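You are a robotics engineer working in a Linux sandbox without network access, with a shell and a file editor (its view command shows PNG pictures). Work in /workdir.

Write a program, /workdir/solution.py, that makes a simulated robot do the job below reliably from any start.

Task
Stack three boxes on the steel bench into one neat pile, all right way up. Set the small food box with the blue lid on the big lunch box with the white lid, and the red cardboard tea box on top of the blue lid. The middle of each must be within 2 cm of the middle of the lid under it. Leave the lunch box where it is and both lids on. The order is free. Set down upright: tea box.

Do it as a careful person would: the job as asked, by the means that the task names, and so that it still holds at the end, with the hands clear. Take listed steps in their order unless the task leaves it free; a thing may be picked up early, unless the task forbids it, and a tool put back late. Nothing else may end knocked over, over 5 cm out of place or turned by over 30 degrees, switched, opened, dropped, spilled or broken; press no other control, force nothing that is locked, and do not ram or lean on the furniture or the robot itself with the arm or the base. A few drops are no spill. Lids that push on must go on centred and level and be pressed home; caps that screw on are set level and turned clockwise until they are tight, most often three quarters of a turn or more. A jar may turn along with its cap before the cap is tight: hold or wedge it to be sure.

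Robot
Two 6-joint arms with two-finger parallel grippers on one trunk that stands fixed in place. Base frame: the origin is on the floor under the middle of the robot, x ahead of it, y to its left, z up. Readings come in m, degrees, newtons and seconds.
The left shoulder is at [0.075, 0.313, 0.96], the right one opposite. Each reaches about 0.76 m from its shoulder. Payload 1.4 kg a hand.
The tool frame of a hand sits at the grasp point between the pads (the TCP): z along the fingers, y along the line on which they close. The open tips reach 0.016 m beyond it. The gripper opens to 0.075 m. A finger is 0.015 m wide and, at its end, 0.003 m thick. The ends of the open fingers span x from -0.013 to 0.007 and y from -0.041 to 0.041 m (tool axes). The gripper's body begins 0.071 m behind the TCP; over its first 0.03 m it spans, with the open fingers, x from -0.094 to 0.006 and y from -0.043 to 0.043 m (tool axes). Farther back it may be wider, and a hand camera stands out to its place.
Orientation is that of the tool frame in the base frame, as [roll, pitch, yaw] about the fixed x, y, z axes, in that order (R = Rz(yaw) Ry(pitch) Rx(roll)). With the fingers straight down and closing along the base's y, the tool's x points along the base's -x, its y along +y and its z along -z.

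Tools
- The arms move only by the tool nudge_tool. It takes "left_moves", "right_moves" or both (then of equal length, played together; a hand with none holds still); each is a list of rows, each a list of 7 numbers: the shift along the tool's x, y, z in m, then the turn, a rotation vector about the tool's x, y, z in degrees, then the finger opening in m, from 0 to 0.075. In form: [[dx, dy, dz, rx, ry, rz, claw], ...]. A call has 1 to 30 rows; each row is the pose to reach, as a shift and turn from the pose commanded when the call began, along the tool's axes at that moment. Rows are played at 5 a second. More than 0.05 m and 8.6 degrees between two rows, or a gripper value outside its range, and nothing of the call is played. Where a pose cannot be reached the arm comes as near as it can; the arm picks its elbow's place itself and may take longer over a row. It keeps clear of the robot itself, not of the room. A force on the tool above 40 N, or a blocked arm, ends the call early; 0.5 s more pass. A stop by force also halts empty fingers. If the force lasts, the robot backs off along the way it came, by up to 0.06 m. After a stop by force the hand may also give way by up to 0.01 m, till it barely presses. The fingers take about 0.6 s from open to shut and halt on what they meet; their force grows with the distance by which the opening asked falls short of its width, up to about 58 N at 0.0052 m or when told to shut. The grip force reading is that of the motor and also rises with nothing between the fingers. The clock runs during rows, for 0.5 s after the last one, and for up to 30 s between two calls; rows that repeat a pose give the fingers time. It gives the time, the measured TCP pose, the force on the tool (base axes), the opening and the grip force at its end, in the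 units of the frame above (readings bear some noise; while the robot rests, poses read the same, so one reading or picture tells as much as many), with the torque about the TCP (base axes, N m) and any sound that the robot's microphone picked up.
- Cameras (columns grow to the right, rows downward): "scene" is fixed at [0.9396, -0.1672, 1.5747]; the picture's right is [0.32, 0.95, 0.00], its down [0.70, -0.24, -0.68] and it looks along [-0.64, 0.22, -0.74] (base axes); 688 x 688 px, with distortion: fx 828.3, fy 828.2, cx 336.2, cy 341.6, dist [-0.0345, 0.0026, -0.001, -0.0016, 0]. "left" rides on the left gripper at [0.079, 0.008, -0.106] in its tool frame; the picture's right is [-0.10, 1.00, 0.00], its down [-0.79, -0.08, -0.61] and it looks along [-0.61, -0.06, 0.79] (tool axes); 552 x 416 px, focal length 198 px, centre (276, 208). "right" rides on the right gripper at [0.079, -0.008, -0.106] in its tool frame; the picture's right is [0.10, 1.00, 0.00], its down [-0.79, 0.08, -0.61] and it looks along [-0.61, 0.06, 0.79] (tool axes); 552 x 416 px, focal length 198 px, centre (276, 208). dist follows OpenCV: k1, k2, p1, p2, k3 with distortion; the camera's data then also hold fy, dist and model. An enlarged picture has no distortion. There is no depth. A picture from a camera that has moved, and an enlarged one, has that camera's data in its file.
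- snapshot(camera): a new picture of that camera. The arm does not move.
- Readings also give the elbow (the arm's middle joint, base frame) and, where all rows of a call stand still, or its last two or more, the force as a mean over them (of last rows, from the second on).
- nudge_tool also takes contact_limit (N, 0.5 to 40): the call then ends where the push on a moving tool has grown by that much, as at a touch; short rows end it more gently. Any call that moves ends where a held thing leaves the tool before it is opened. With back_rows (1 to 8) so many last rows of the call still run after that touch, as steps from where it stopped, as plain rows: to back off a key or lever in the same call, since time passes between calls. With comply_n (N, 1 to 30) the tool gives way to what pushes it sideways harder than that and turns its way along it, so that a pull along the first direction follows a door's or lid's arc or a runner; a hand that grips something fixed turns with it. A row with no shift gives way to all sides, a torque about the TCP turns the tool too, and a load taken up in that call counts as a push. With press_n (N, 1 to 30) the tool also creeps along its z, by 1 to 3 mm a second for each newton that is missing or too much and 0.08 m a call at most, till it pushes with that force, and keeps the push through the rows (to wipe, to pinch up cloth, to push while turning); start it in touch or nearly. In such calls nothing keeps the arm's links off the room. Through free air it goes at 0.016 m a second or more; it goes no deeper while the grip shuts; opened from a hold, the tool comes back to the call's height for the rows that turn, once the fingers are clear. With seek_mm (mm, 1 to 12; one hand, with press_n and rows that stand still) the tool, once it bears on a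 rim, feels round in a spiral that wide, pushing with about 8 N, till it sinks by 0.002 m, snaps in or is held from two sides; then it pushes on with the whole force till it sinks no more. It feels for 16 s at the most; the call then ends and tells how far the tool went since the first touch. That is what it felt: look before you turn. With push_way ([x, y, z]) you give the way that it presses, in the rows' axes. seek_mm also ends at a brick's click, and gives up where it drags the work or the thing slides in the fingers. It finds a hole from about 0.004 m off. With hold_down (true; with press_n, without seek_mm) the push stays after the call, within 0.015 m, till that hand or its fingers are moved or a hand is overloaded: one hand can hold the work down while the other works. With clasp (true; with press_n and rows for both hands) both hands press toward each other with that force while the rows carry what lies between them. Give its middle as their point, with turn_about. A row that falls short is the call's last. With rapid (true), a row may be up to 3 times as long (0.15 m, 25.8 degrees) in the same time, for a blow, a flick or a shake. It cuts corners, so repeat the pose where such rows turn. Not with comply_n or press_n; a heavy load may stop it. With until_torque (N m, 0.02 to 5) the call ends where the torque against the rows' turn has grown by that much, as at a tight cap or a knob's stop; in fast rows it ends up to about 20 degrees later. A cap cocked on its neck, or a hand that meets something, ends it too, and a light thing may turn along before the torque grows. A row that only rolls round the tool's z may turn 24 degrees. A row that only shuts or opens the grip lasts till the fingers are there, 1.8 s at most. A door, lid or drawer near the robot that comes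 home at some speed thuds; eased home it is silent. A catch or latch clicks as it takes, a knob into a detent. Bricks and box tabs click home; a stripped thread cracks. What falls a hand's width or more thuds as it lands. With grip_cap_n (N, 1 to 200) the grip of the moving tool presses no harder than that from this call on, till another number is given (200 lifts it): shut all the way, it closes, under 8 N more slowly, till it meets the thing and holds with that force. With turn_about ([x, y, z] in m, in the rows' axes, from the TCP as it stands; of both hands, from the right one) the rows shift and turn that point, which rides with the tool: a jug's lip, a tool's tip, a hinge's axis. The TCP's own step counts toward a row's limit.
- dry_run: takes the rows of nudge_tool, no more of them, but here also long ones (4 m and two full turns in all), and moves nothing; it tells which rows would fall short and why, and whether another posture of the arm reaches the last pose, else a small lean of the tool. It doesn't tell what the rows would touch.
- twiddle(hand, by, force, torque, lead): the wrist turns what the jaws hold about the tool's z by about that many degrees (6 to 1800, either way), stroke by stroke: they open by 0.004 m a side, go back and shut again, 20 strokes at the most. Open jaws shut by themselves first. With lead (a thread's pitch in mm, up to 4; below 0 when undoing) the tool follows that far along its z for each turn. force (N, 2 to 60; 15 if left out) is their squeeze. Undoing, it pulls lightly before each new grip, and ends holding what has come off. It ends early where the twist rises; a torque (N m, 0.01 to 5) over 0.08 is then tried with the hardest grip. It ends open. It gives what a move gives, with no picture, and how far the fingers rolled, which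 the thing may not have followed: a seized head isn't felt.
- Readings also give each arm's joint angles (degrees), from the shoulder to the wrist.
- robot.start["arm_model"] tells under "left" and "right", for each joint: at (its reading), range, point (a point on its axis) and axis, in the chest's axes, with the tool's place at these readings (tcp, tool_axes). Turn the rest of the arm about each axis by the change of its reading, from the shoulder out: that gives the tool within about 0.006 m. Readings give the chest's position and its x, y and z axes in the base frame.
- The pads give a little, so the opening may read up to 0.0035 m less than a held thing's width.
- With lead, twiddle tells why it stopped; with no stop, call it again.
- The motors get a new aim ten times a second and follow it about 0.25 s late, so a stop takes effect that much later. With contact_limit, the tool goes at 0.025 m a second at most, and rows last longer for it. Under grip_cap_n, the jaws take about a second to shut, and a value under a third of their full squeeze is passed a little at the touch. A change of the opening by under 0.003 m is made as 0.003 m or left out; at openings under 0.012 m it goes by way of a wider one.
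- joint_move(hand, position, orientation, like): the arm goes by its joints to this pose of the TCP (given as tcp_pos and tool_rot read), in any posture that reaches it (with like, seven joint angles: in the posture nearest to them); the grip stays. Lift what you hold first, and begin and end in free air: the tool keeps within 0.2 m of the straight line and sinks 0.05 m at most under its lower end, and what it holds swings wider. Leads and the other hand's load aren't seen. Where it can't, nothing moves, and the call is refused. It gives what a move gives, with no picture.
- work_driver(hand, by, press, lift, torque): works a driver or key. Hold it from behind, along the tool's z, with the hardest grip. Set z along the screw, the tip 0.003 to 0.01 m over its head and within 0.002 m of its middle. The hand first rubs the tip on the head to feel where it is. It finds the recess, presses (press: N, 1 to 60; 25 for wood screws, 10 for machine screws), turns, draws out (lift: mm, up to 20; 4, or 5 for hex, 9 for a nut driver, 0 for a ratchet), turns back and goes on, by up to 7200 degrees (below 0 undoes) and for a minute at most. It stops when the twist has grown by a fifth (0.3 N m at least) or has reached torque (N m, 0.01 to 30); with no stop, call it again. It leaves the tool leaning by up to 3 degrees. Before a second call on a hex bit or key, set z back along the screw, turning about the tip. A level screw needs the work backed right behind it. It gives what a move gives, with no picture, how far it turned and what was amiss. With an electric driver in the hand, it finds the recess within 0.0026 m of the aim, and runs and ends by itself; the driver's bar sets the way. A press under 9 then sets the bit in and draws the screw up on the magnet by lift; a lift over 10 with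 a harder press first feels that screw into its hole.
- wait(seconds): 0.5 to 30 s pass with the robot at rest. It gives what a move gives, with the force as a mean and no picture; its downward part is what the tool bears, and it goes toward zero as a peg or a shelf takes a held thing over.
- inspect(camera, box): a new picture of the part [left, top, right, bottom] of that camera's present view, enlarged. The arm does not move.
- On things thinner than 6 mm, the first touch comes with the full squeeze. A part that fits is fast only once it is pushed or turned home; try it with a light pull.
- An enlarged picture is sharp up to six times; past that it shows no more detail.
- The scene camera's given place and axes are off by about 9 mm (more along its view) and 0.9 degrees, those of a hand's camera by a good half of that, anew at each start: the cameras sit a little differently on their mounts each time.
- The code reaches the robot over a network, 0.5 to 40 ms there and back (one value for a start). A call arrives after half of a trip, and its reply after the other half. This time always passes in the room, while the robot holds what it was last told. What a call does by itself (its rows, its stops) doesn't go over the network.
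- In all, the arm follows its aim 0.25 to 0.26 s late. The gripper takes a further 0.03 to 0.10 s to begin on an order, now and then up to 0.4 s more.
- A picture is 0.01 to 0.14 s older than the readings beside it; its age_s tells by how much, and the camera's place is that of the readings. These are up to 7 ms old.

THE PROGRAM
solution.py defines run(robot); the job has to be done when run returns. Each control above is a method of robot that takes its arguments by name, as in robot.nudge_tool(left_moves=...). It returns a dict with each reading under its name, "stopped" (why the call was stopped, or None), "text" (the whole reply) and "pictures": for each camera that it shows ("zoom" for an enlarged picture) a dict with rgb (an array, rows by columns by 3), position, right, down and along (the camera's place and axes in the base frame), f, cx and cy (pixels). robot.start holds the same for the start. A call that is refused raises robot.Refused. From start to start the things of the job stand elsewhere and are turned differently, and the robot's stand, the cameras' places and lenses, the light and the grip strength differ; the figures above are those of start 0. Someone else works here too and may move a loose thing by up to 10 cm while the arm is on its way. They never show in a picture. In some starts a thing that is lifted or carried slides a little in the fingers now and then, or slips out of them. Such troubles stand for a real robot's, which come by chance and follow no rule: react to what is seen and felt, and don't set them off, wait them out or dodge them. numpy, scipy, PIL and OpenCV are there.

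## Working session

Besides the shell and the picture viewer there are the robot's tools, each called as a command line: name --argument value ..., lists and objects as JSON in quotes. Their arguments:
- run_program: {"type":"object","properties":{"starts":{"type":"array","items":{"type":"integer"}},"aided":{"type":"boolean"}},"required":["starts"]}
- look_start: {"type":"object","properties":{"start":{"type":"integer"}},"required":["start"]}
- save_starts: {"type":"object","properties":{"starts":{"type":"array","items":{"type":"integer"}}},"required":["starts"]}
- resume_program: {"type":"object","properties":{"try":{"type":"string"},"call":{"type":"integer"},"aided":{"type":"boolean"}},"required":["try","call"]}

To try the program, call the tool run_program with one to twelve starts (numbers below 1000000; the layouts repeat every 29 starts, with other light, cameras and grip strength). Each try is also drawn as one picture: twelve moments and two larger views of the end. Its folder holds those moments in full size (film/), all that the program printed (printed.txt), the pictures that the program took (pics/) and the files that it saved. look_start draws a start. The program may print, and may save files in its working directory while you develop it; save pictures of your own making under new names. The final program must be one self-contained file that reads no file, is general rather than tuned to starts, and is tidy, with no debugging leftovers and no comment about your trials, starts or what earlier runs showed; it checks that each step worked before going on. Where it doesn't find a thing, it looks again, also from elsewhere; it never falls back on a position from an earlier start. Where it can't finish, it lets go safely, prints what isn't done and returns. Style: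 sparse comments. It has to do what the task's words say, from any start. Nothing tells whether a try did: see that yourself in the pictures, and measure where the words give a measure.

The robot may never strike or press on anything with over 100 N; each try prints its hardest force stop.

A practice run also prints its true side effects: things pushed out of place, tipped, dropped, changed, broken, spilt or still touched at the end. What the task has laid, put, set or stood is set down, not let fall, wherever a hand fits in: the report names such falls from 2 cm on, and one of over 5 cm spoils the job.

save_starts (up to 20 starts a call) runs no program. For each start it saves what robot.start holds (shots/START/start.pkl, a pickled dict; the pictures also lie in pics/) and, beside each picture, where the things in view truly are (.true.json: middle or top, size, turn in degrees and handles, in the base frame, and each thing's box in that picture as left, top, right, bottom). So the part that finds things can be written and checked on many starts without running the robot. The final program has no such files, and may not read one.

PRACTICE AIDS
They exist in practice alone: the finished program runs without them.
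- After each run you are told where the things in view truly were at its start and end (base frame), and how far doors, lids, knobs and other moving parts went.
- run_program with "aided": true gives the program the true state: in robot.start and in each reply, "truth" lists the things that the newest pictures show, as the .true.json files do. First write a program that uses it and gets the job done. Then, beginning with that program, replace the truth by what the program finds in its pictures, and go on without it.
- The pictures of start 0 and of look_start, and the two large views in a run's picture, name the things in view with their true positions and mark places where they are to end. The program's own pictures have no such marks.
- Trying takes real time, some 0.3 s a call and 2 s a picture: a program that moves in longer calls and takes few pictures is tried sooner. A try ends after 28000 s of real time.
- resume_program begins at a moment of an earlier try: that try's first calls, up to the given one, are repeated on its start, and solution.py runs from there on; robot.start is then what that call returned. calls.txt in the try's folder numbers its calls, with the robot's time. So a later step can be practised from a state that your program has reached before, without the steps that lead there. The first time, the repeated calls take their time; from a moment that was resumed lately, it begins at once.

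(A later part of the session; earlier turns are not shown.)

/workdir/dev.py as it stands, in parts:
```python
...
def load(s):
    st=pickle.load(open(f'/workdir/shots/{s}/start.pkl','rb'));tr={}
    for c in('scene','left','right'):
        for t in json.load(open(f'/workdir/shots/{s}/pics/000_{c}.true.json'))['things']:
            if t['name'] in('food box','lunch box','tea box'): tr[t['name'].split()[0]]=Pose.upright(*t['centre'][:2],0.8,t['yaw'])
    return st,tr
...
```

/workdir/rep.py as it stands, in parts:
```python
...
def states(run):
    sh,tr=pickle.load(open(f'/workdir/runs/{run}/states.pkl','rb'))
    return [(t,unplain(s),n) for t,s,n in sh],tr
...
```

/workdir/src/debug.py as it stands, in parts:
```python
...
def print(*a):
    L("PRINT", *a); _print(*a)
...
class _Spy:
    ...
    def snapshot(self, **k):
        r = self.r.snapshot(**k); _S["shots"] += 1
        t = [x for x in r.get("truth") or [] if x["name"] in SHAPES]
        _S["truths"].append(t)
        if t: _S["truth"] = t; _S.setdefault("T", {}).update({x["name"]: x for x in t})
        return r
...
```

View /workdir/v/a.jpg

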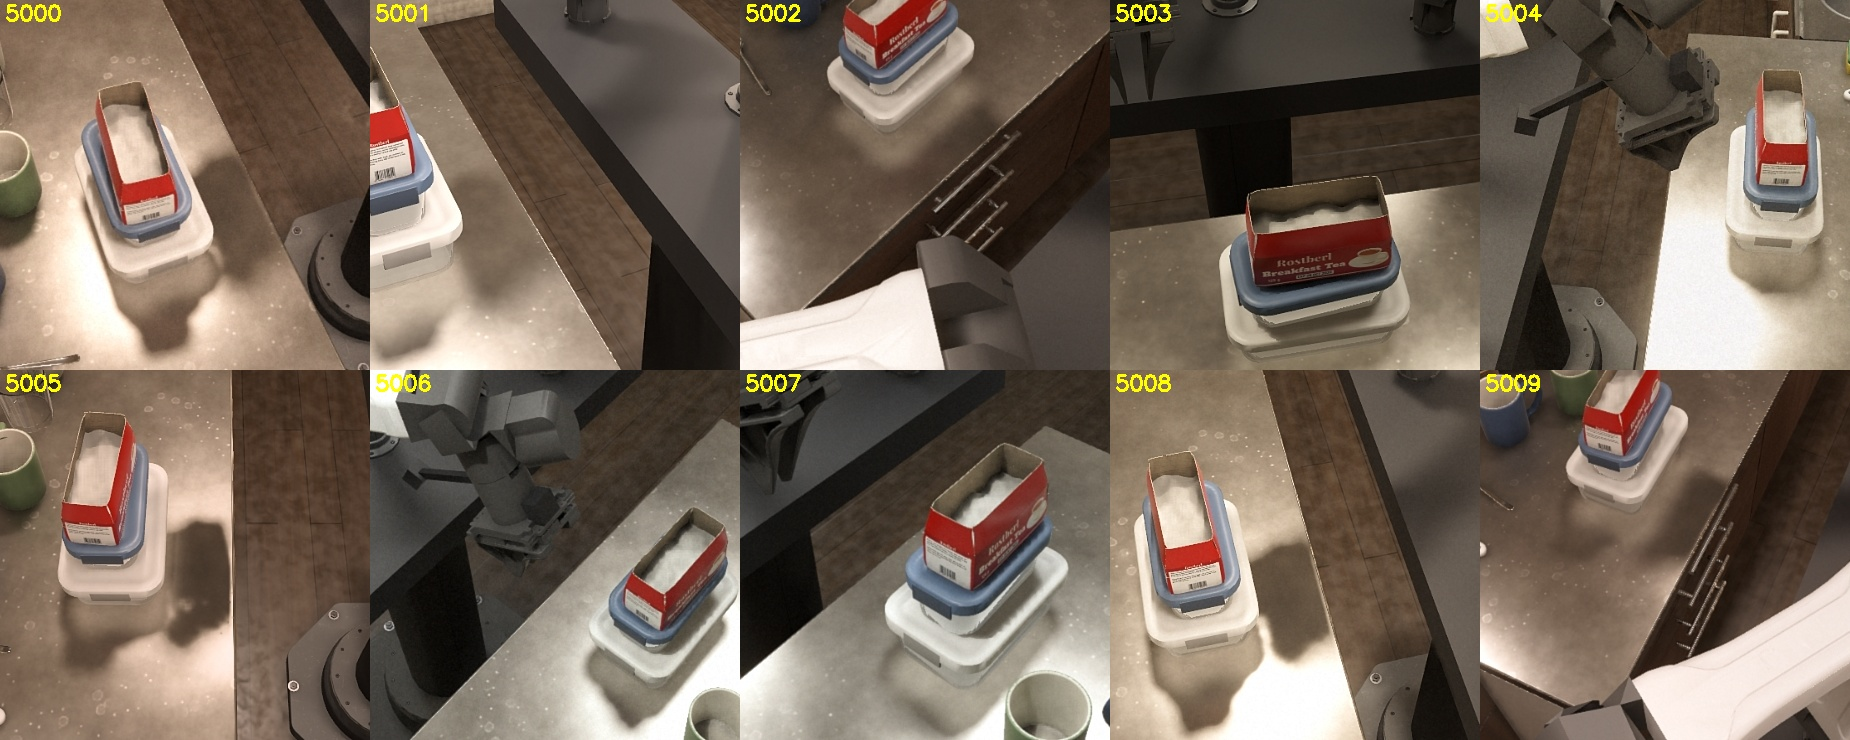

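run_program --starts '[5011,5012,5013,5015,5016,5017,5018,5019,5020,5021,5022,5023]' --aided false

```text
start 5011: the program ran to its end; ended at 129 s after 121 calls; force stops 0; side effects: none; picture: runs/033_start5011/film.png
truly, at the start (base frame, m): food box middle [0.48, 0.17, 0.83], turned -90.0 degrees; lid middle [0.49, -0.06, 0.861], turned -90.0 degrees; tea box middle [0.398, -0.254, 0.839], turned 0.0 degrees; lid middle [0.48, 0.17, 0.859], turned -90.0 degrees; lunch box middle [0.49, -0.06, 0.831], turned -90.0 degrees; mug middle [0.65, -0.175, 0.847], turned -70.0 degrees
truly, at the end (base frame, m): food box middle [0.493, -0.065, 0.896], turned -91.0 degrees; lid middle [0.49, -0.06, 0.861], turned -90.0 degrees; tea box middle [0.497, -0.059, 0.973], turned 90.0 degrees; lid middle [0.493, -0.065, 0.925], turned -91.0 degrees
truly, parts that move: top bench unit drawer slides from 0 (shut) to 605 (open) mm: 0 at the start, 0 to 0 on the way, 0 at the end; second bench unit drawer slides from 0 (shut) to 605 (open) mm: 0 at the start, 0 to 0 on the way, 0 at the end; kettle switch turns from 0 (shut) to 14 (open) degrees: 0 at the start, 0 to 0 on the way, 0 at the end; toaster browning dial turns from 0 (shut) to 250 (open) degrees: 100 at the start, 100 to 100 on the way, 100 at the end; toaster lever slides from 0 (shut) to 76 (open) mm: -0 at the start, -0 to -0 on the way, -0 at the end; kettle lid turns from 0 (shut) to 82 (open) degrees: -0 at the start, -0 to -0 on the way, -0 at the end
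Done: the food box stands on the lunch box, 3 mm from the middle.
Done: the tea box stands on the food box, 11 mm from the middle.

start 5012: the program ran to its end; ended at 142 s after 135 calls; force stops 0; side effects: none; picture: runs/033_start5012/film.png
truly, at the start (base frame, m): food box middle [0.48, 0.22, 0.83], turned -90.0 degrees; lid middle [0.49, -0.01, 0.861], turned -90.0 degrees; tea box middle [0.469, -0.196, 0.839], turned 0.0 degrees; lid middle [0.48, 0.22, 0.859], turned -90.0 degrees; handleless tea cup middle [0.635, -0.335, 0.839], turned -90.0 degrees; tumbler middle [0.65, -0.25, 0.846], turned -90.0 degrees; lunch box middle [0.49, -0.01, 0.831], turned -90.0 degrees; teapot lid middle [0.67, -0.458, 0.903], turned 80.0 degrees; mug middle [0.65, -0.125, 0.847], turned -70.0 degrees; teapot middle [0.67, -0.46, 0.847], turned 80.0 degrees; toaster browning dial middle [0.747, -0.24, 0.838], turned to 100.0 degrees (shut 0.0, open 250.0); toaster cancel button middle [0.75, -0.18, 0.838], slid to -0.0 (shut 0.0, open 0.002); top bench unit drawer middle [0.647, -0.022, 0.688], slid to 0.0 (shut 0.0, open 0.605); mug middle [0.71, -0.01, 0.847], turned -120.0 degrees
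truly, at the end (base frame, m): food box middle [0.489, -0.008, 0.896], turned -89.0 degrees; lid middle [0.49, -0.01, 0.861], turned -90.0 degrees; tea box middle [0.492, -0.002, 0.973], turned 91.0 degrees; lid middle [0.489, -0.008, 0.925], turned -89.0 degrees
truly, parts that move: toaster browning dial turns from 0 (shut) to 250 (open) degrees: 100 at the start, 100 to 100 on the way, 100 at the end; toaster cancel button slides from 0 (shut) to 2 (open) mm: -0 at the start, -0 to -0 on the way, -0 at the end; top bench unit drawer slides from 0 (shut) to 605 (open) mm: 0 at the start, 0 to 0 on the way, 0 at the end; kettle switch turns from 0 (shut) to 14 (open) degrees: 0 at the start, 0 to 0 on the way, 0 at the end; second bench unit drawer slides from 0 (shut) to 605 (open) mm: 0 at the start, 0 to 0 on the way, 0 at the end; toaster lever slides from 0 (shut) to 76 (open) mm: -0 at the start, -0 to -0 on the way, -0 at the end
Done: the food box stands on the lunch box, 3 mm from the middle.
Done: the tea box stands on the food box, 1 mm from the middle.

start 5013: the program ran to its end; ended at 137 s after 126 calls; force stops 0; side effects: none; picture: runs/033_start5013/film.png
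truly, at the start (base frame, m): food box middle [0.48, 0.27, 0.83], turned -90.0 degrees; lid middle [0.49, 0.04, 0.861], turned -90.0 degrees; tea box middle [0.508, -0.225, 0.839], turned 0.0 degrees; lid middle [0.48, 0.27, 0.859], turned -90.0 degrees; handleless tea cup middle [0.635, -0.285, 0.839], turned -90.0 degrees; tumbler middle [0.65, -0.2, 0.846], turned -90.0 degrees; teapot lid middle [0.67, -0.408, 0.903], turned 80.0 degrees; teapot middle [0.67, -0.41, 0.847], turned 80.0 degrees; mug middle [0.65, -0.075, 0.847], turned -70.0 degrees; lunch box middle [0.49, 0.04, 0.831], turned -90.0 degrees; toaster browning dial middle [0.747, -0.19, 0.838], turned to 100.0 degrees (shut 0.0, open 250.0); toaster cancel button middle [0.75, -0.13, 0.838], slid to -0.0 (shut 0.0, open 0.002); measuring jug middle [0.85, -0.335, 0.862], turned 10.0 degrees
truly, at the end (base frame, m): food box middle [0.492, 0.041, 0.896], turned -89.0 degrees; lid middle [0.49, 0.04, 0.861], turned -90.0 degrees; tea box middle [0.491, 0.044, 0.973], turned 91.0 degrees; lid middle [0.492, 0.041, 0.925], turned -89.0 degrees
truly, parts that move: toaster browning dial turns from 0 (shut) to 250 (open) degrees: 100 at the start, 100 to 100 on the way, 100 at the end; toaster cancel button slides from 0 (shut) to 2 (open) mm: -0 at the start, -0 to -0 on the way, -0 at the end; top bench unit drawer slides from 0 (shut) to 605 (open) mm: 0 at the start, 0 to 0 on the way, 0 at the end; second bench unit drawer slides from 0 (shut) to 605 (open) mm: 0 at the start, 0 to 0 on the way, 0 at the end; toaster lever slides from 0 (shut) to 76 (open) mm: -0 at the start, -0 to -0 on the way, -0 at the end; kettle lid turns from 0 (shut) to 82 (open) degrees: -0 at the start, -0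 to -0 on the way, -0 at the end
Done: the food box stands on the lunch box, 1 mm from the middle.
Done: the tea box stands on the food box, 9 mm from the middle.

start 5015: the program ran to its end; ended at 132 s after 121 calls; force stops 0; side effects: none; picture: runs/033_start5015/film.png
truly, at the start (base frame, m): food box middle [0.43, 0.17, 0.83], turned -90.0 degrees; lid middle [0.44, -0.06, 0.861], turned -90.0 degrees; tea box middle [0.396, -0.387, 0.839], turned 0.0 degrees; lid middle [0.43, 0.17, 0.859], turned -90.0 degrees; lunch box middle [0.44, -0.06, 0.831], turned -90.0 degrees; sponge middle [0.62, 0.265, 0.816]; mug middle [0.6, -0.175, 0.847], turned -70.0 degrees; tumbler middle [0.6, -0.3, 0.846], turned -90.0 degrees
truly, at the end (base frame, m): food box middle [0.443, -0.06, 0.896], turned -87.0 degrees; lid middle [0.44, -0.06, 0.861], turned -90.0 degrees; tea box middle [0.444, -0.056, 0.973], turned 93.0 degrees; lid middle [0.443, -0.06, 0.925], turned -87.0 degrees; teapot lid middle [0.62, -0.508, 0.903], turned 80.0 degrees
truly, parts that move: toaster browning dial turns from 0 (shut) to 250 (open) degrees: 100 at the start, 100 to 100 on the way, 100 at the end; top bench unit drawer slides from 0 (shut) to 605 (open) mm: 0 at the start, 0 to 0 on the way, 0 at the end; kettle switch turns from 0 (shut) to 14 (open) degrees: 0 at the start, 0 to 0 on the way, 0 at the end; second bench unit drawer slides from 0 (shut) to 605 (open) mm: 0 at the start, 0 to 0 on the way, 0 at the end; rice cooker heat dial turns from 210 (shut) to 0 (open) degrees: 210 at the start, 210 to 210 on the way, 210 at the end; toaster lever slides from 0 (shut) to 76 (open) mm: -0 at the start, -0 to -0 on the way, -0 at the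 end; kettle lid turns from 0 (shut) to 82 (open) degrees: -0 at the start, -0 to -0 on the way, -0 at the end
Done: the food box stands on the lunch box, 3 mm from the middle.
Done: the tea box stands on the food box, 6 mm from the middle.

start 5016: the program ran to its end; ended at 128 s after 119 calls; force stops 0; side effects: none; picture: runs/033_start5016/film.png
truly, at the start (base frame, m): food box middle [0.48, 0.17, 0.83], turned -90.0 degrees; lid middle [0.49, -0.06, 0.861], turned -90.0 degrees; tea box middle [0.387, -0.31, 0.839], turned 0.0 degrees; lid middle [0.48, 0.17, 0.859], turned -90.0 degrees; lunch box middle [0.49, -0.06, 0.831], turned -90.0 degrees; mug middle [0.65, -0.175, 0.847], turned -70.0 degrees
truly, at the end (base frame, m): food box middle [0.492, -0.06, 0.896], turned -90.0 degrees; lid middle [0.49, -0.06, 0.861], turned -90.0 degrees; tea box middle [0.492, -0.055, 0.973], turned 89.0 degrees; lid middle [0.492, -0.06, 0.925], turned -90.0 degrees
truly, parts that move: toaster cancel button slides from 0 (shut) to 2 (open) mm: -0 at the start, -0 to -0 on the way, -0 at the end; top bench unit drawer slides from 0 (shut) to 605 (open) mm: 0 at the start, 0 to 0 on the way, 0 at the end; second bench unit drawer slides from 0 (shut) to 605 (open) mm: 0 at the start, 0 to 0 on the way, 0 at the end; kettle switch turns from 0 (shut) to 14 (open) degrees: 0 at the start, 0 to 0 on the way, 0 at the end; toaster browning dial turns from 0 (shut) to 250 (open) degrees: 100 at the start, 100 to 100 on the way, 100 at the end; toaster lever slides from 0 (shut) to 76 (open) mm: -0 at the start, -0 to -0 on the way, -0 at the end
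Done: the food box stands on the lunch box, 2 mm from the middle.
Done: the tea box stands on the food box, 9 mm from the middle.

start 5017: the program ran to its end; ended at 140 s after 131 calls; force stops 0; side effects: none; picture: runs/033_start5017/film.png
truly, at the start (base frame, m): food box middle [0.48, 0.22, 0.83], turned -90.0 degrees; lid middle [0.49, -0.01, 0.861], turned -90.0 degrees; tea box middle [0.509, -0.169, 0.839], turned 0.0 degrees; lid middle [0.48, 0.22, 0.859], turned -90.0 degrees; handleless tea cup middle [0.635, -0.335, 0.839], turned -90.0 degrees; tumbler middle [0.65, -0.25, 0.846], turned -90.0 degrees; lunch box middle [0.49, -0.01, 0.831], turned -90.0 degrees; mug middle [0.65, -0.125, 0.847], turned -70.0 degrees; teapot lid middle [0.67, -0.458, 0.903], turned 80.0 degrees; teapot middle [0.67, -0.46, 0.847], turned 80.0 degrees; toaster browning dial middle [0.747, -0.24, 0.838], turned to 100.0 degrees (shut 0.0, open 250.0); toaster cancel button middle [0.75, -0.18, 0.838], slid to -0.0 (shut 0.0, open 0.002); top bench unit drawer middle [0.647, -0.022, 0.688], slid to 0.0 (shut 0.0, open 0.605); mug middle [0.71, -0.01, 0.847], turned -120.0 degrees
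truly, at the end (base frame, m): food box middle [0.487, -0.007, 0.896], turned -89.0 degrees; lid middle [0.49, -0.01, 0.861], turned -90.0 degrees; tea box middle [0.49, -0.002, 0.973], turned 81.0 degrees; lid middle [0.487, -0.007, 0.925], turned -89.0 degrees
truly, parts that move: toaster browning dial turns from 0 (shut) to 250 (open) degrees: 100 at the start, 100 to 100 on the way, 100 at the end; toaster cancel button slides from 0 (shut) to 2 (open) mm: -0 at the start, -0 to -0 on the way, -0 at the end; top bench unit drawer slides from 0 (shut) to 605 (open) mm: 0 at the start, 0 to 0 on the way, 0 at the end; kettle switch turns from 0 (shut) to 14 (open) degrees: 0 at the start, 0 to 0 on the way, 0 at the end; second bench unit drawer slides from 0 (shut) to 605 (open) mm: 0 at the start, 0 to 0 on the way, 0 at the end; toaster lever slides from 0 (shut) to 76 (open) mm: -0 at the start, -0 to -0 on the way, -0 at the end
Done: the food box stands on the lunch box, 6 mm from the middle.
Done: the tea box stands on the food box, 3 mm from the middle.

start 5018: the program ran to its end; ended at 131 s after 115 calls; force stops 0; side effects: none; picture: runs/033_start5018/film.png
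truly, at the start (base frame, m): food box middle [0.48, 0.22, 0.83], turned -90.0 degrees; lid middle [0.49, -0.01, 0.861], turned -90.0 degrees; tea box middle [0.478, -0.315, 0.839], turned 0.0 degrees; lid middle [0.48, 0.22, 0.859], turned -90.0 degrees; lunch box middle [0.49, -0.01, 0.831], turned -90.0 degrees; mug middle [0.65, -0.125, 0.847], turned -70.0 degrees
truly, at the end (base frame, m): food box middle [0.492, -0.011, 0.896], turned -88.0 degrees; lid middle [0.49, -0.01, 0.861], turned -90.0 degrees; tea box middle [0.493, -0.005, 0.973], turned 91.0 degrees; lid middle [0.492, -0.011, 0.925], turned -88.0 degrees
truly, parts that move: top bench unit drawer slides from 0 (shut) to 605 (open) mm: 0 at the start, 0 to 0 on the way, 0 at the end; toaster browning dial turns from 0 (shut) to 250 (open) degrees: 100 at the start, 100 to 100 on the way, 100 at the end; toaster lever slides from 0 (shut) to 76 (open) mm: -0 at the start, -0 to -0 on the way, -0 at the end; kettle lid turns from 0 (shut) to 82 (open) degrees: -0 at the start, -0 to -0 on the way, -0 at the end
Done: the food box stands on the lunch box, 3 mm from the middle.
Done: the tea box stands on the food box, 8 mm from the middle.

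start 5019: the program ran to its end; ended at 134 s after 128 calls; force stops 0; side effects: none; picture: runs/033_start5019/film.png
truly, at the start (base frame, m): food box middle [0.43, 0.22, 0.83], turned -90.0 degrees; lid middle [0.44, -0.01, 0.861], turned -90.0 degrees; tea box middle [0.407, -0.273, 0.839], turned 0.0 degrees; lid middle [0.43, 0.22, 0.859], turned -90.0 degrees; handleless tea cup middle [0.585, -0.335, 0.839], turned -90.0 degrees; tumbler middle [0.6, -0.25, 0.846], turned -90.0 degrees; teapot lid middle [0.62, -0.458, 0.903], turned 80.0 degrees; mug middle [0.6, -0.125, 0.847], turned -70.0 degrees; teapot middle [0.62, -0.46, 0.847], turned 80.0 degrees; lunch box middle [0.44, -0.01, 0.831], turned -90.0 degrees; top bench unit drawer middle [0.597, -0.022, 0.688], slid to 0.0 (shut 0.0, open 0.605); measuring jug middle [0.8, -0.385, 0.862], turned 10.0 degrees; mug middle [0.66, -0.01, 0.847], turned -120.0 degrees; toaster lever middle [0.806, -0.21, 0.926], slid to -0.0 (shut 0.0, open 0.076); handleless tea cup middle [0.755, -0.055, 0.839], turned -90.0 degrees; toaster middle [0.837, -0.21, 0.895], turned -90.0 degrees
truly, at the end (base frame, m): food box middle [0.445, -0.012, 0.896], turned -94.0 degrees; lid middle [0.44, -0.01, 0.861], turned -90.0 degrees; tea box middle [0.448, -0.01, 0.973], turned 86.0 degrees; lid middle [0.445, -0.012, 0.925], turned -94.0 degrees; teapot lid middle [0.62, -0.458, 0.903], turned 80.0 degrees
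truly, parts that move: top bench unit drawer slides from 0 (shut) to 605 (open) mm: 0 at the start, 0 to 0 on the way, 0 at the end; toaster lever slides from 0 (shut) to 76 (open) mm: -0 at the start, -0 to -0 on the way, -0 at the end; second bench unit drawer slides from 0 (shut) to 605 (open) mm: 0 at the start, 0 to 0 on the way, 0 at the end; toaster browning dial turns from 0 (shut) to 250 (open) degrees: 100 at the start, 100 to 100 on the way, 100 at the end; kettle switch turns from 0 (shut) to 14 (open) degrees: 0 at the start, 0 to 0 on the way, 0 at the end; kettle lid turns from 0 (shut) to 82 (open) degrees: -0 at the start, -0 to -0 on the way, -0 at the end
Done: the food box stands on the lunch box, 4 mm from the middle.
Done: the tea box stands on the food box, 7 mm from the middle.

start 5020: the program ran to its end; ended at 132 s after 125 calls; force stops 0; side effects: none; picture: runs/033_start5020/film.png
truly, at the start (base frame, m): food box middle [0.48, 0.22, 0.83], turned -90.0 degrees; lid middle [0.49, -0.01, 0.861], turned -90.0 degrees; tea box middle [0.47, -0.247, 0.839], turned 0.0 degrees; lid middle [0.48, 0.22, 0.859], turned -90.0 degrees; handleless tea cup middle [0.635, -0.335, 0.839], turned -90.0 degrees; lunch box middle [0.49, -0.01, 0.831], turned -90.0 degrees; tumbler middle [0.65, -0.25, 0.846], turned -90.0 degrees; mug middle [0.65, -0.125, 0.847], turned -70.0 degrees; teapot lid middle [0.67, -0.458, 0.903], turned 80.0 degrees; teapot middle [0.67, -0.46, 0.847], turned 80.0 degrees; toaster browning dial middle [0.747, -0.24, 0.838], turned to 100.0 degrees (shut 0.0, open 250.0)
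truly, at the end (base frame, m): food box middle [0.491, -0.008, 0.896], turned -89.0 degrees; lid middle [0.49, -0.01, 0.861], turned -90.0 degrees; tea box middle [0.492, -0.002, 0.973], turned 90.0 degrees; lid middle [0.491, -0.008, 0.925], turned -89.0 degrees
truly, parts that move: toaster browning dial turns from 0 (shut) to 250 (open) degrees: 100 at the start, 100 to 100 on the way, 100 at the end; toaster cancel button slides from 0 (shut) to 2 (open) mm: -0 at the start, -0 to -0 on the way, -0 at the end; top bench unit drawer slides from 0 (shut) to 605 (open) mm: 0 at the start, 0 to 0 on the way, 0 at the end; kettle switch turns from 0 (shut) to 14 (open) degrees: 0 at the start, 0 to 0 on the way, 0 at the end; second bench unit drawer slides from 0 (shut) to 605 (open) mm: 0 at the start, 0 to 0 on the way, 0 at the end; toaster lever slides from 0 (shut) to 76 (open) mm: -0 at the start, -0 to -0 on the way, -0 at the end
Done: the food box stands on the lunch box, 2 mm from the middle.
Done: the tea box stands on the food box, 1 mm from the middle.

start 5021: the program ran to its end; ended at 131 s after 124 calls; force stops 0; side effects: none; picture: runs/033_start5021/film.png
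truly, at the start (base frame, m): food box middle [0.48, 0.22, 0.83], turned -90.0 degrees; lid middle [0.49, -0.01, 0.861], turned -90.0 degrees; tea box middle [0.491, -0.295, 0.839], turned 0.0 degrees; lid middle [0.48, 0.22, 0.859], turned -90.0 degrees; lunch box middle [0.49, -0.01, 0.831], turned -90.0 degrees; mug middle [0.65, -0.125, 0.847], turned -70.0 degrees
truly, at the end (base frame, m): food box middle [0.494, -0.008, 0.896], turned -89.0 degrees; lid middle [0.49, -0.01, 0.861], turned -90.0 degrees; tea box middle [0.49, -0.005, 0.973], turned 90.0 degrees; lid middle [0.494, -0.008, 0.925], turned -89.0 degrees
truly, parts that move: toaster cancel button slides from 0 (shut) to 2 (open) mm: -0 at the start, -0 to -0 on the way, -0 at the end; toaster browning dial turns from 0 (shut) to 250 (open) degrees: 100 at the start, 100 to 100 on the way, 100 at the end; top bench unit drawer slides from 0 (shut) to 605 (open) mm: 0 at the start, 0 to 0 on the way, 0 at the end; kettle switch turns from 0 (shut) to 14 (open) degrees: 0 at the start, 0 to 0 on the way, 0 at the end; second bench unit drawer slides from 0 (shut) to 605 (open) mm: 0 at the start, 0 to 0 on the way, 0 at the end; toaster lever slides from 0 (shut) to 76 (open) mm: -0 at the start, -0 to -0 on the way, -0 at the end
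Done: the food box stands on the lunch box, 5 mm from the middle.
Done: the tea box stands on the food box, 7 mm from the middle.

start 5022: the program ran to its end; ended at 130 s after 120 calls; force stops 0; side effects: none; picture: runs/033_start5022/film.png
truly, at the start (base frame, m): food box middle [0.43, 0.22, 0.83], turned -90.0 degrees; lid middle [0.44, -0.01, 0.861], turned -90.0 degrees; tea box middle [0.382, -0.176, 0.839], turned 0.0 degrees; lid middle [0.43, 0.22, 0.859], turned -90.0 degrees; handleless tea cup middle [0.585, -0.335, 0.839], turned -90.0 degrees; tumbler middle [0.6, -0.25, 0.846], turned -90.0 degrees; teapot lid middle [0.62, -0.458, 0.903], turned 80.0 degrees; mug middle [0.6, -0.125, 0.847], turned -70.0 degrees; teapot middle [0.62, -0.46, 0.847], turned 80.0 degrees; lunch box middle [0.44, -0.01, 0.831], turned -90.0 degrees; top bench unit drawer middle [0.597, -0.022, 0.688], slid to 0.0 (shut 0.0, open 0.605); mug middle [0.66, -0.01, 0.847], turned -120.0 degrees; measuring jug middle [0.8, -0.385, 0.862], turned 10.0 degrees; toaster lever middle [0.806, -0.21, 0.926], slid to -0.0 (shut 0.0, open 0.076); handleless tea cup middle [0.755, -0.055, 0.839], turned -90.0 degrees; toaster middle [0.837, -0.21, 0.895], turned -90.0 degrees
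truly, at the end (base frame, m): food box middle [0.445, -0.011, 0.896], turned -91.0 degrees; lid middle [0.44, -0.01, 0.861], turned -90.0 degrees; tea box middle [0.448, -0.007, 0.973], turned 90.0 degrees; lid middle [0.445, -0.011, 0.925], turned -91.0 degrees; teapot lid middle [0.62, -0.458, 0.903], turned 80.0 degrees
truly, parts that move: top bench unit drawer slides from 0 (shut) to 605 (open) mm: 0 at the start, 0 to 0 on the way, 0 at the end; toaster lever slides from 0 (shut) to 76 (open) mm: -0 at the start, -0 to -0 on the way, -0 at the end; kettle switch turns from 0 (shut) to 14 (open) degrees: 0 at the start, 0 to 0 on the way, 0 at the end; second bench unit drawer slides from 0 (shut) to 605 (open) mm: 0 at the start, 0 to 0 on the way, 0 at the end; toaster browning dial turns from 0 (shut) to 250 (open) degrees: 100 at the start, 100 to 100 on the way, 100 at the end; kettle lid turns from 0 (shut) to 82 (open) degrees: -0 at the start, -0 to -0 on the way, -0 at the end
Done: the food box stands on the lunch box, 5 mm from the middle.
Done: the tea box stands on the food box, 7 mm from the middle.

start 5023: the program ran to its end; ended at 176 s after 171 calls; force stops 0; side effects: none; picture: runs/033_start5023/film.png
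truly, at the start (base frame, m): food box middle [0.48, 0.22, 0.83], turned -90.0 degrees; lid middle [0.49, -0.01, 0.861], turned -90.0 degrees; tea box middle [0.426, -0.291, 0.839], turned 0.0 degrees; lid middle [0.48, 0.22, 0.859], turned -90.0 degrees; lunch box middle [0.49, -0.01, 0.831], turned -90.0 degrees; mug middle [0.65, -0.125, 0.847], turned -70.0 degrees
truly, at the end (base frame, m): food box middle [0.494, -0.01, 0.896], turned -90.0 degrees; lid middle [0.49, -0.01, 0.861], turned -90.0 degrees; tea box middle [0.495, -0.006, 0.974], turned 90.0 degrees; lid middle [0.494, -0.01, 0.927], turned -90.0 degrees
truly, parts that move: toaster cancel button slides from 0 (shut) to 2 (open) mm: -0 at the start, -0 to -0 on the way, -0 at the end; top bench unit drawer slides from 0 (shut) to 605 (open) mm: 0 at the start, 0 to 0 on the way, 0 at the end; toaster browning dial turns from 0 (shut) to 250 (open) degrees: 100 at the start, 100 to 100 on the way, 100 at the end; toaster lever slides from 0 (shut) to 76 (open) mm: -0 at the start, -0 to -0 on the way, -0 at the end; kettle lid turns from 0 (shut) to 82 (open) degrees: -0 at the start, -0 to -0 on the way, -0 at the end; second bench unit drawer slides from 0 (shut) to 605 (open) mm: 0 at the start, 0 to 0 on the way, 0 at the end
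Looking again: the right arm was stopped (stopped in row 9 (right hand): the held thing left the tool; the commanded pose is now the measured one).
Done: the food box stands on the lunch box, 4 mm from the middle.
Done: the tea box stands on the food box, 3 mm from the middle.
```

```bash
cd /workdir && ls runs/033_start5023/pics/*.png | xargs -n1 basename | paste -sd' '; ls runs/033_start5023/film; cat runs/033_start5023/printed.txt; head -c 600 runs/033_start5023/calls.txt; echo; python - <<'EOF'
import json
print(json.load(open('/workdir/shots/0/pics/000_scene.true.json'))['things'][:5])
EOF
```

```text
000_left.png 000_right.png 000_scene.png 004_right.png 006_right.png 010_left.png 012_left.png 014_scene.png 015_scene.png 018_right.png 019_scene.png 020_right.png 023_scene.png 024_right.png 025_left.png 027_scene.png 028_right.png 029_left.png 031_scene.png 032_right.png 033_left.png 039_scene.png 040_right.png 041_left.png 045_scene.png 046_right.png 047_left.png 051_scene.png 052_right.png 053_left.png 071_scene.png 072_right.png 074_scene.png 077_left.png 081_scene.png 082_left.png 083_right.png 086_scene.png 087_left.png 088_right.png 093_scene.png 094_left.png 095_right.png 103_scene.png 104_left.png 105_right.png 114_scene.png 117_right.png 118_scene.png 119_right.png 121_scene.png 124_left.png 128_scene.png 129_left.png 130_right.png 132_scene.png 133_left.png 134_right.png 137_scene.png 138_left.png 139_right.png 148_scene.png 149_left.png 150_right.png 157_scene.png 158_left.png 159_right.png 162_scene.png 163_left.png 164_right.png 180_scene.png 183_right.png 184_scene.png 185_right.png
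00_0s.png
01_18s.png
02_32s.png
03_40s.png
04_60s.png
05_74s.png
06_92s.png
07_109s.png
08_121s.png
09_135s.png
10_159s.png
11_176s.png
Looking again: the right arm was stopped (stopped in row 9 (right hand): the held thing left the tool; the commanded pose is now the measured one).
Done: the food box stands on the lunch box, 4 mm from the middle.
Done: the tea box stands on the food box, 3 mm from the middle.
1 1.4 s nudge_tool
2 2.7 s nudge_tool
3 3.6 s joint_move
4 3.6 s snapshot
5 4.6 s joint_move
6 4.6 s snapshot
7 6.3 s joint_move
8 7.7 s joint_move
9 7.7 s snapshot
10 8.7 s joint_move
11 8.7 s snapshot
12 10.4 s joint_move
13 10.4 s snapshot
14 13.3 s snapshot
15 15.3 s joint_move
16 17.0 s nudge_tool
17 17.0 s snapshot
18 17.7 s snapshot
19 17.7 s snapshot
20 19.7 s joint_move
21 21.2 s nudge_tool
22 21.2 s snapshot
23 21.3 s snapshot
24 21.4 s snapshot
25 23.9 s nudge_tool
26 23.9 s snapshot
27 24.0 s snapshot
28 24.1 s snapshot
29 25.6 s nudge_tool
30 25.6 s snapshot
31 25.7 s snapshot
32 
[{'name': 'food box', 'centre': [0.48, 0.22, 0.83], 'size': [0.162, 0.09, 0.061], 'yaw': -90.0, 'tilt': 0, 'foot_top_z': [0.8, 0.861], 'box': [446, 439, 579, 481]}, {'name': 'lid', 'centre': [0.49, -0.01, 0.861], 'size': [0.2, 0.135, 0.017], 'yaw': -90.0, 'tilt': 0, 'foot_top_z': [0.853, 0.87], 'box': [218, 407, 431, 562]}, {'name': 'tea box', 'centre': [0.509, -0.169, 0.839], 'size': [0.14, 0.066, 0.078], 'yaw': 0.0, 'tilt': 0, 'foot_top_z': [0.8, 0.878], 'box': [132, 471, 230, 638]}, {'name': 'lid', 'centre': [0.48, 0.22, 0.859], 'size': [0.17, 0.098, 0.017], 'yaw': -90.0, 'tilt': 0, 'foot_top_z': [0.851, 0.868], 'box': [437, 364, 600, 467]}, {'name': 'lunch box', 'centre': [0.49, -0.01, 0.831], 'size': [0.192, 0.127, 0.063], 'yaw': -90.0, 'tilt': 0, 'foot_top_z': [0.8, 0.863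], 'box': [254, 516, 414, 573]}]
```

View /workdir/runs/033_start5023/film.png

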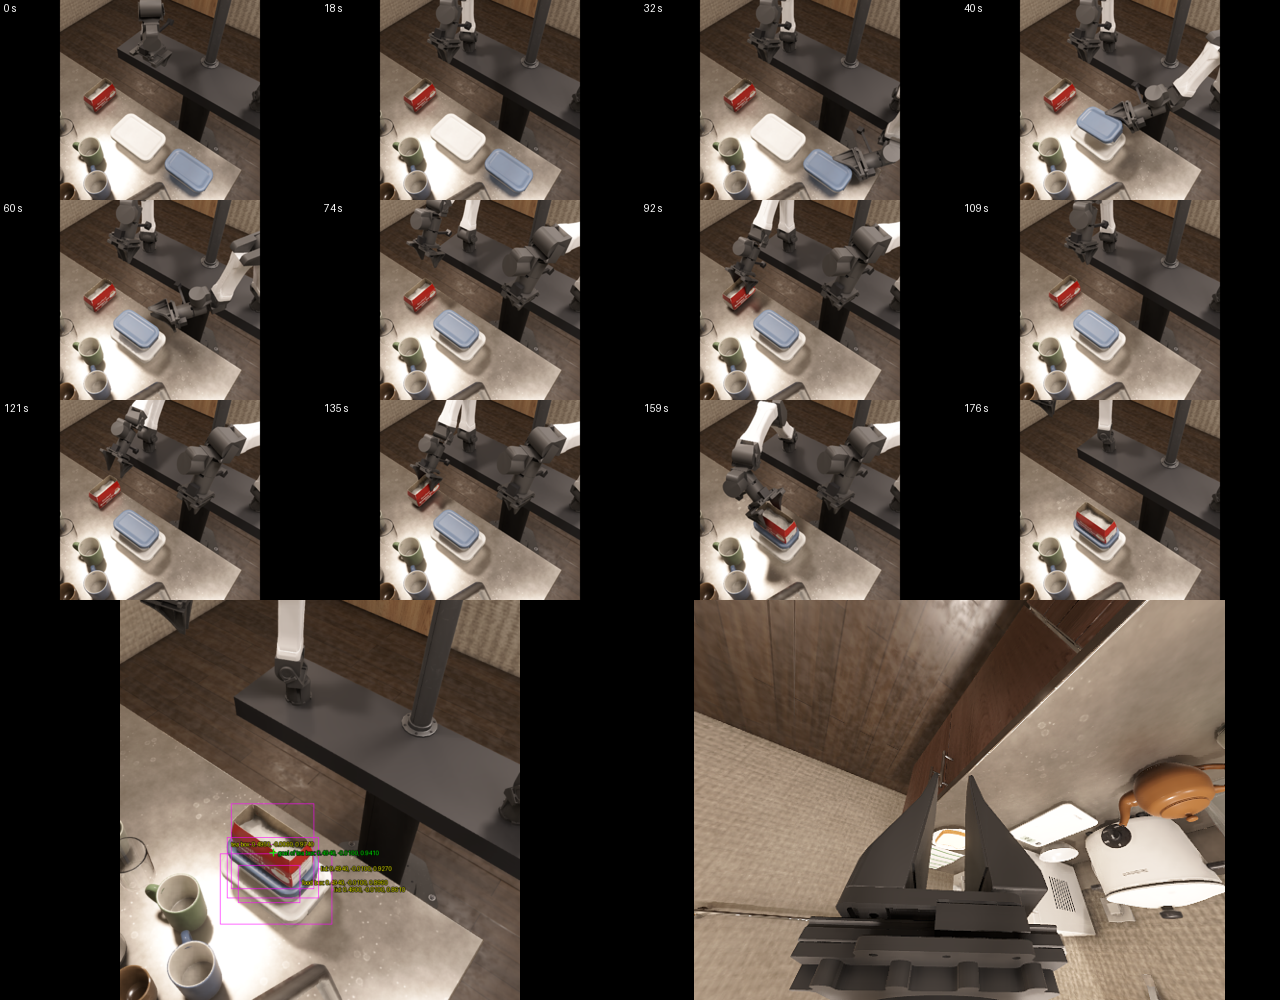

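```bash
cd /workdir && python - <<'EOF'
import glob,cv2,numpy as np,os
def blue_crop(f):
    im=cv2.imread(f);b,g,r=[im[...,k].astype(float) for k in range(3)]
    m=((b-r)/(b+r+20)>0.06).astype(np.uint8);m=cv2.morphologyEx(m,cv2.MORPH_OPEN,np.ones((3,3),np.uint8))
    n,l,s,c=cv2.connectedComponentsWithStats(m)
    if n<2: return np.zeros((380,380,3),np.uint8)
    k=1+s[1:,4].argmax();x,y,w,h=s[k,:4];H=int(max(w,h)*0.75)+8
    o=cv2.resize(cv2.getRectSubPix(im,(2*H,2*H),(float(x+w/2),float(y+h/2))),(380,380),interpolation=cv2.INTER_CUBIC)
    cv2.putText(o,f.split('/')[1][-4:]+' '+os.path.basename(f)[:-4],(5,20),0,0.6,(0,255,255),2);return o
rows=[]
for d in ('runs/033_start5023','runs/033_start5020'):
    L=sorted(glob.glob(d+'/pics/*left.png'));R=sorted(glob.glob(d+'/pics/*right.png'))
    L=[f for f in L if int(os.path.basename(f)[:3])>20]
    after=[f for f in R if int(os.path.basename(f)[:3])>62][0]
    rows.append(np.hstack([blue_crop(f) for f in [L[2],L[3],L[4],after,R[-1]]]))
cv2.imwrite('v/a.jpg',np.vstack(rows))
EOF
```

```text
(no output)
```

View /workdir/v/a.jpg

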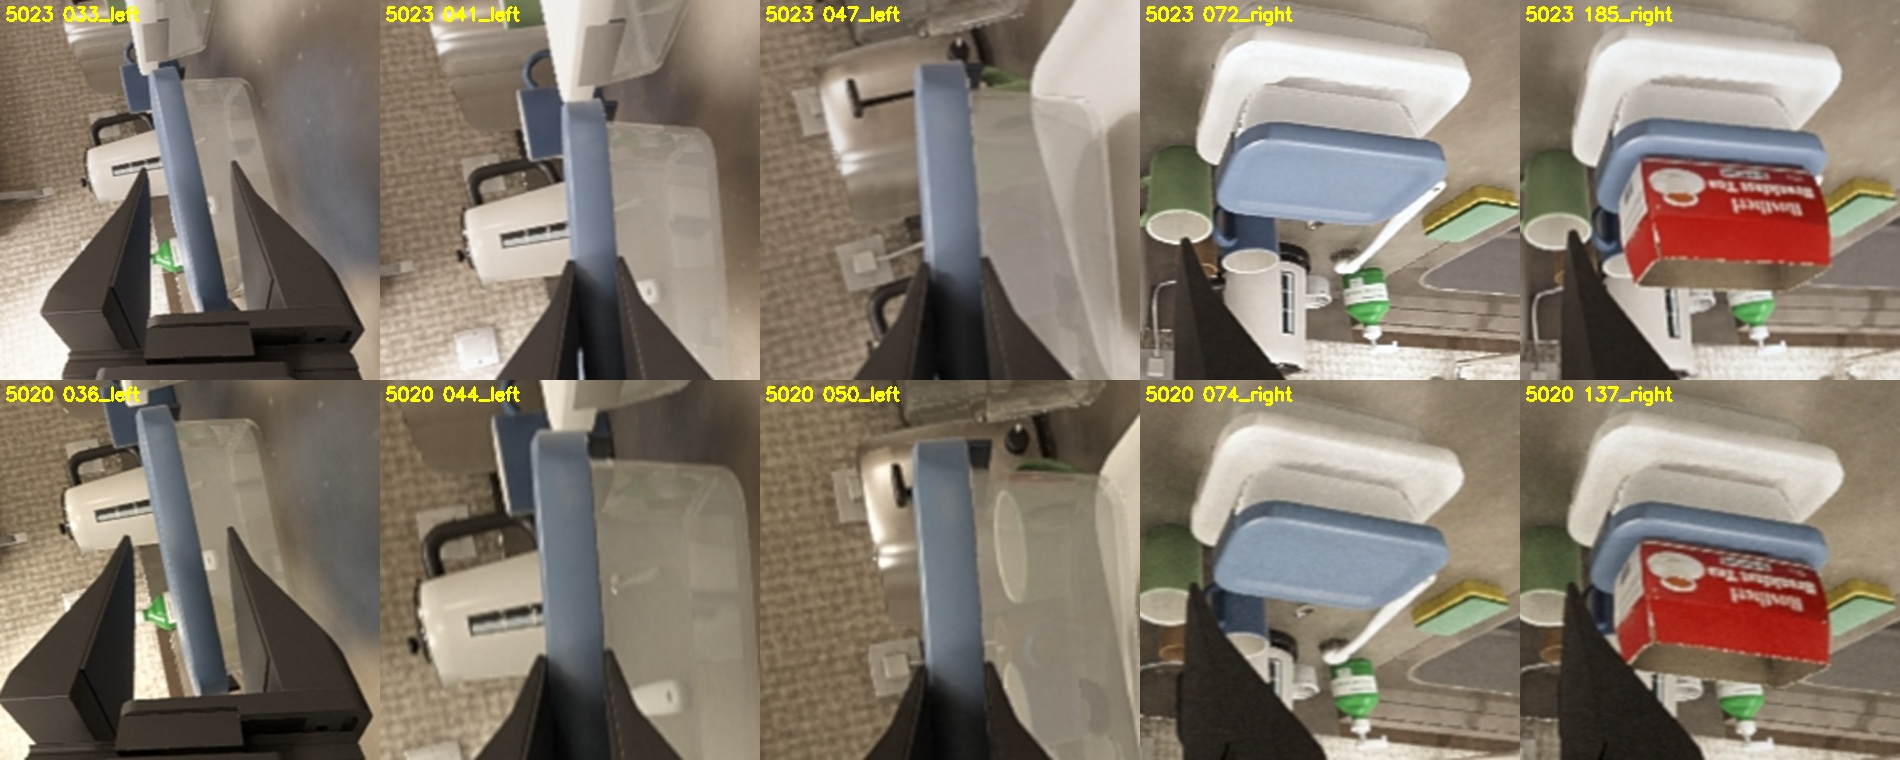

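```bash
cd /workdir && cp solution.py /tmp/final_033.py && sed -n '34,72p' runs/033_start5023/calls.txt | awk '{printf "%s:%s:%s ", $1,$2,substr($4,1,4)}'; cat > solution.py <<'EOF'
def run(robot):
    for t in robot.snapshot(camera="scene")["truth"]:
        if t["name"] in ("lid", "food box") and t["size"][0] < 0.18:
            print(t["name"], t["centre"], t["yaw"], t["tilt"], t["foot_top_z"])
EOF
```

```text
34:29.2:nudg 35:32.3:nudg 36:33.6:nudg 37:33.6:snap 38:33.7:snap 39:33.7:snap 40:36.8:nudg 41:40.0:nudg 42:40.0:snap 43:40.0:snap 44:40.0:snap 45:42.4:nudg 46:43.5:nudg 47:44.4:nudg 48:44.4:snap 49:44.5:snap 50:44.5:snap 51:47.1:nudg 52:48.5:nudg 53:49.6:nudg 54:50.7:nudg 55:51.6:nudg 56:52.7:nudg 57:53.8:nudg 58:54.8:nudg 59:56.9:nudg 60:58.0:nudg 61:59.1:nudg 62:60.4:nudg 63:62.1:nudg 64:63.9:join 65:63.9:snap 66:64.0:snap 67:66.2:join 68:66.2:snap 69:68.3:join 70:70.2:nudg 71:70.2:snap 72:72.3:join 
```

resume_program --try "033_start5023" --call 70 --aided true

```text
start 5023: the program ran to its end; ended at 70 s after 1 calls; force stops 0; side effects: none; picture: runs/034_start5023/film.png
truly, at the start (base frame, m): food box middle [0.48, 0.22, 0.83], turned -90.0 degrees; lid middle [0.49, -0.01, 0.861], turned -90.0 degrees; tea box middle [0.426, -0.291, 0.839], turned 0.0 degrees; lid middle [0.48, 0.22, 0.859], turned -90.0 degrees; lunch box middle [0.49, -0.01, 0.831], turned -90.0 degrees; mug middle [0.65, -0.125, 0.847], turned -70.0 degrees
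truly, at the end (base frame, m): food box middle [0.494, -0.01, 0.896], turned -90.0 degrees; lid middle [0.49, -0.01, 0.861], turned -90.0 degrees; tea box middle [0.426, -0.291, 0.839], turned 0.0 degrees; lid middle [0.494, -0.01, 0.927], turned -90.0 degrees; lunch box middle [0.49, -0.01, 0.831], turned -90.0 degrees; sponge middle [0.67, 0.315, 0.816]; mug middle [0.71, -0.01, 0.847], turned -120.0 degrees; mug middle [0.65, -0.125, 0.847], turned -70.0 degrees
truly, parts that move: toaster cancel button slides from 0 (shut) to 2 (open) mm: -0 at the start, -0 to -0 on the way, -0 at the end; top bench unit drawer slides from 0 (shut) to 605 (open) mm: 0 at the start, 0 to 0 on the way, 0 at the end; second bench unit drawer slides from 0 (shut) to 605 (open) mm: 0 at the start, 0 to 0 on the way, 0 at the end
food box [0.494, -0.01, 0.896] -90.0 0 [0.866, 0.927]
lid [0.494, -0.01, 0.927] -90.0 0 [0.918, 0.935]
```

resume_program --try "033_start5023" --call 47 --aided true

```text
start 5023: the program ran to its end; ended at 44 s after 1 calls; force stops 0; side effects: food box is still touched; food box/cap is still touched; picture: runs/035_start5023/film.png
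truly, at the start (base frame, m): food box middle [0.48, 0.22, 0.83], turned -90.0 degrees; lid middle [0.49, -0.01, 0.861], turned -90.0 degrees; tea box middle [0.426, -0.291, 0.839], turned 0.0 degrees; lid middle [0.48, 0.22, 0.859], turned -90.0 degrees; lunch box middle [0.49, -0.01, 0.831], turned -90.0 degrees; mug middle [0.65, -0.125, 0.847], turned -70.0 degrees
truly, at the end (base frame, m): food box middle [0.49, -0.007, 0.921], turned -90.0 degrees; lid middle [0.49, -0.01, 0.861], turned -90.0 degrees; tea box middle [0.426, -0.291, 0.839], turned 0.0 degrees; lid middle [0.494, -0.01, 0.949], turned -90.0 degrees; lunch box middle [0.49, -0.01, 0.831], turned -90.0 degrees; mug middle [0.65, -0.125, 0.847], turned -70.0 degrees; mug middle [0.71, -0.01, 0.847], turned -120.0 degrees; top bench unit drawer middle [0.647, -0.022, 0.688], slid to 0.0 (shut 0.0, open 0.605); tumbler middle [0.65, -0.25, 0.846], turned -90.0 degrees; toaster cancel button middle [0.75, -0.18, 0.838], slid to -0.0 (shut 0.0, open 0.002); handleless tea cup middle [0.805, -0.055, 0.839], turned -90.0 degrees; handleless tea cup middle [0.635, -0.335, 0.839], turned -90.0 degrees; sponge middle [0.67, 0.315, 0.816]; dish brush middle [0.74, 0.23, 0.82], turned 0.0 degrees; second bench unit drawer middle [0.647, -0.022, 0.565], slid to 0.0 (shut 0.0, open 0.605)
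truly, parts that move: toaster cancel button slides from 0 (shut) to 2 (open) mm: -0 at the start, -0 to -0 on the way, -0 at the end; top bench unit drawer slides from 0 (shut) to 605 (open) mm: 0 at the start, 0 to 0 on the way, 0 at the end; second bench unit drawer slides from 0 (shut) to 605 (open) mm: 0 at the start, 0 to 0 on the way, 0 at the end
food box [0.49, -0.007, 0.921] -90.0 10 [0.876, 0.965]
lid [0.494, -0.01, 0.949] -90.0 10 [0.926, 0.973]
```

resume_program --try "033_start5023" --call 60 --aided true

```text
start 5023: the program ran to its end; ended at 58 s after 1 calls; force stops 0; side effects: none; picture: runs/036_start5023/film.png
truly, at the start (base frame, m): food box middle [0.48, 0.22, 0.83], turned -90.0 degrees; lid middle [0.49, -0.01, 0.861], turned -90.0 degrees; tea box middle [0.426, -0.291, 0.839], turned 0.0 degrees; lid middle [0.48, 0.22, 0.859], turned -90.0 degrees; lunch box middle [0.49, -0.01, 0.831], turned -90.0 degrees; mug middle [0.65, -0.125, 0.847], turned -70.0 degrees
truly, at the end (base frame, m): food box middle [0.494, -0.01, 0.896], turned -90.0 degrees; lid middle [0.49, -0.01, 0.861], turned -90.0 degrees; tea box middle [0.426, -0.291, 0.839], turned 0.0 degrees; lid middle [0.494, -0.01, 0.927], turned -90.0 degrees; lunch box middle [0.49, -0.01, 0.831], turned -90.0 degrees; mug middle [0.65, -0.125, 0.847], turned -70.0 degrees; mug middle [0.71, -0.01, 0.847], turned -120.0 degrees; teaspoon middle [0.69, 0.13, 0.807], turned -10.0 degrees; tumbler middle [0.65, -0.25, 0.846], turned -90.0 degrees; toaster cancel button middle [0.75, -0.18, 0.838], slid to -0.0 (shut 0.0, open 0.002); handleless tea cup middle [0.805, -0.055, 0.839], turned -90.0 degrees; handleless tea cup middle [0.635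, -0.335, 0.839], turned -90.0 degrees; sponge middle [0.67, 0.315, 0.816]; dish brush middle [0.74, 0.23, 0.82], turned 0.0 degrees
truly, parts that move: toaster cancel button slides from 0 (shut) to 2 (open) mm: -0 at the start, -0 to -0 on the way, -0 at the end
food box [0.494, -0.01, 0.896] -90.0 0 [0.866, 0.927]
lid [0.494, -0.01, 0.927] -90.0 0 [0.918, 0.935]
```

```bash
cd /workdir && python - <<'EOF'
import glob,pickle,collections
C=collections.defaultdict(list)
for d in sorted(glob.glob('runs/0*_start*')):
    try: S,T=pickle.load(open(d+'/states.pkl','rb'))
    except Exception: continue
    L={}
    for t in T: L.update({x['name']:x for x in t})
    if 'tea box' in L and L['tea box']['centre'][2]>0.96 and 'food box' in L:
        C[(L['food box']['centre'][2],L['tea box']['centre'][2],tuple(L['tea box']['foot_top_z']),L['tea box']['tilt'])].append(d[5:].replace('_start',':'))
for k,v in sorted(C.items()): print(k,len(v),v[:8] if len(v)<12 else '')
EOF
```

```text
(0.896, 0.971, (0.93, 1.013), 2) 1 ['021:29']
(0.896, 0.972, (0.929, 1.014), 3) 1 ['013:0']
(0.896, 0.972, (0.93, 1.015), 6) 1 ['023:137']
(0.896, 0.973, (0.934, 1.012), 0) 91 
```

resume_program --try "033_start5023" --call 58 --aided true

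```text
start 5023: the program ran to its end; ended at 55 s after 1 calls; force stops 0; side effects: food box is still touched; food box/cap is still touched; picture: runs/037_start5023/film.png
truly, at the start (base frame, m): food box middle [0.48, 0.22, 0.83], turned -90.0 degrees; lid middle [0.49, -0.01, 0.861], turned -90.0 degrees; tea box middle [0.426, -0.291, 0.839], turned 0.0 degrees; lid middle [0.48, 0.22, 0.859], turned -90.0 degrees; lunch box middle [0.49, -0.01, 0.831], turned -90.0 degrees; mug middle [0.65, -0.125, 0.847], turned -70.0 degrees
truly, at the end (base frame, m): food box middle [0.492, -0.009, 0.903], turned -90.0 degrees; lid middle [0.49, -0.01, 0.861], turned -90.0 degrees; tea box middle [0.426, -0.291, 0.839], turned 0.0 degrees; lid middle [0.495, -0.012, 0.932], turned -90.0 degrees; lunch box middle [0.49, -0.01, 0.831], turned -90.0 degrees; mug middle [0.65, -0.125, 0.847], turned -70.0 degrees; mug middle [0.71, -0.01, 0.847], turned -120.0 degrees; tumbler middle [0.65, -0.25, 0.846], turned -90.0 degrees; toaster cancel button middle [0.75, -0.18, 0.838], slid to -0.0 (shut 0.0, open 0.002); handleless tea cup middle [0.805, -0.055, 0.839], turned -90.0 degrees; handleless tea cup middle [0.635, -0.335, 0.839], turned -90.0 degrees; sponge middle [0.67, 0.315, 0.816]; dish brush middle [0.74, 0.23, 0.82], turned 0.0 degrees
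truly, parts that move: toaster cancel button slides from 0 (shut) to 2 (open) mm: -0 at the start, -0 to -0 on the way, -0 at the end
food box [0.492, -0.009, 0.903] -90.0 7 [0.863, 0.944]
lid [0.495, -0.012, 0.932] -90.0 7 [0.913, 0.952]
```

```bash
cd /workdir && cat > solution.py <<'EOF'
def run(robot):
    print(" | ".join(l for l in robot.start["text"].splitlines() if not l.startswith(("right", "chest")))[:700])
    for t in robot.snapshot(camera="scene")["truth"]:
        if t["name"] in ("lid", "food box") and t["size"][0] < 0.18:
            print(t["name"], t["centre"], t["yaw"], t["tilt"], t["foot_top_z"])
    robot.snapshot(camera="left")
EOF
grep -h "TEXT" runs/0[12]*_start*/log.txt | grep -i sound | sed 's/^ *[0-9.]* TEXT//; s/\[.stopped.*//' | sort | uniq -c | sort -rn | head
```

```text
(no output)
```

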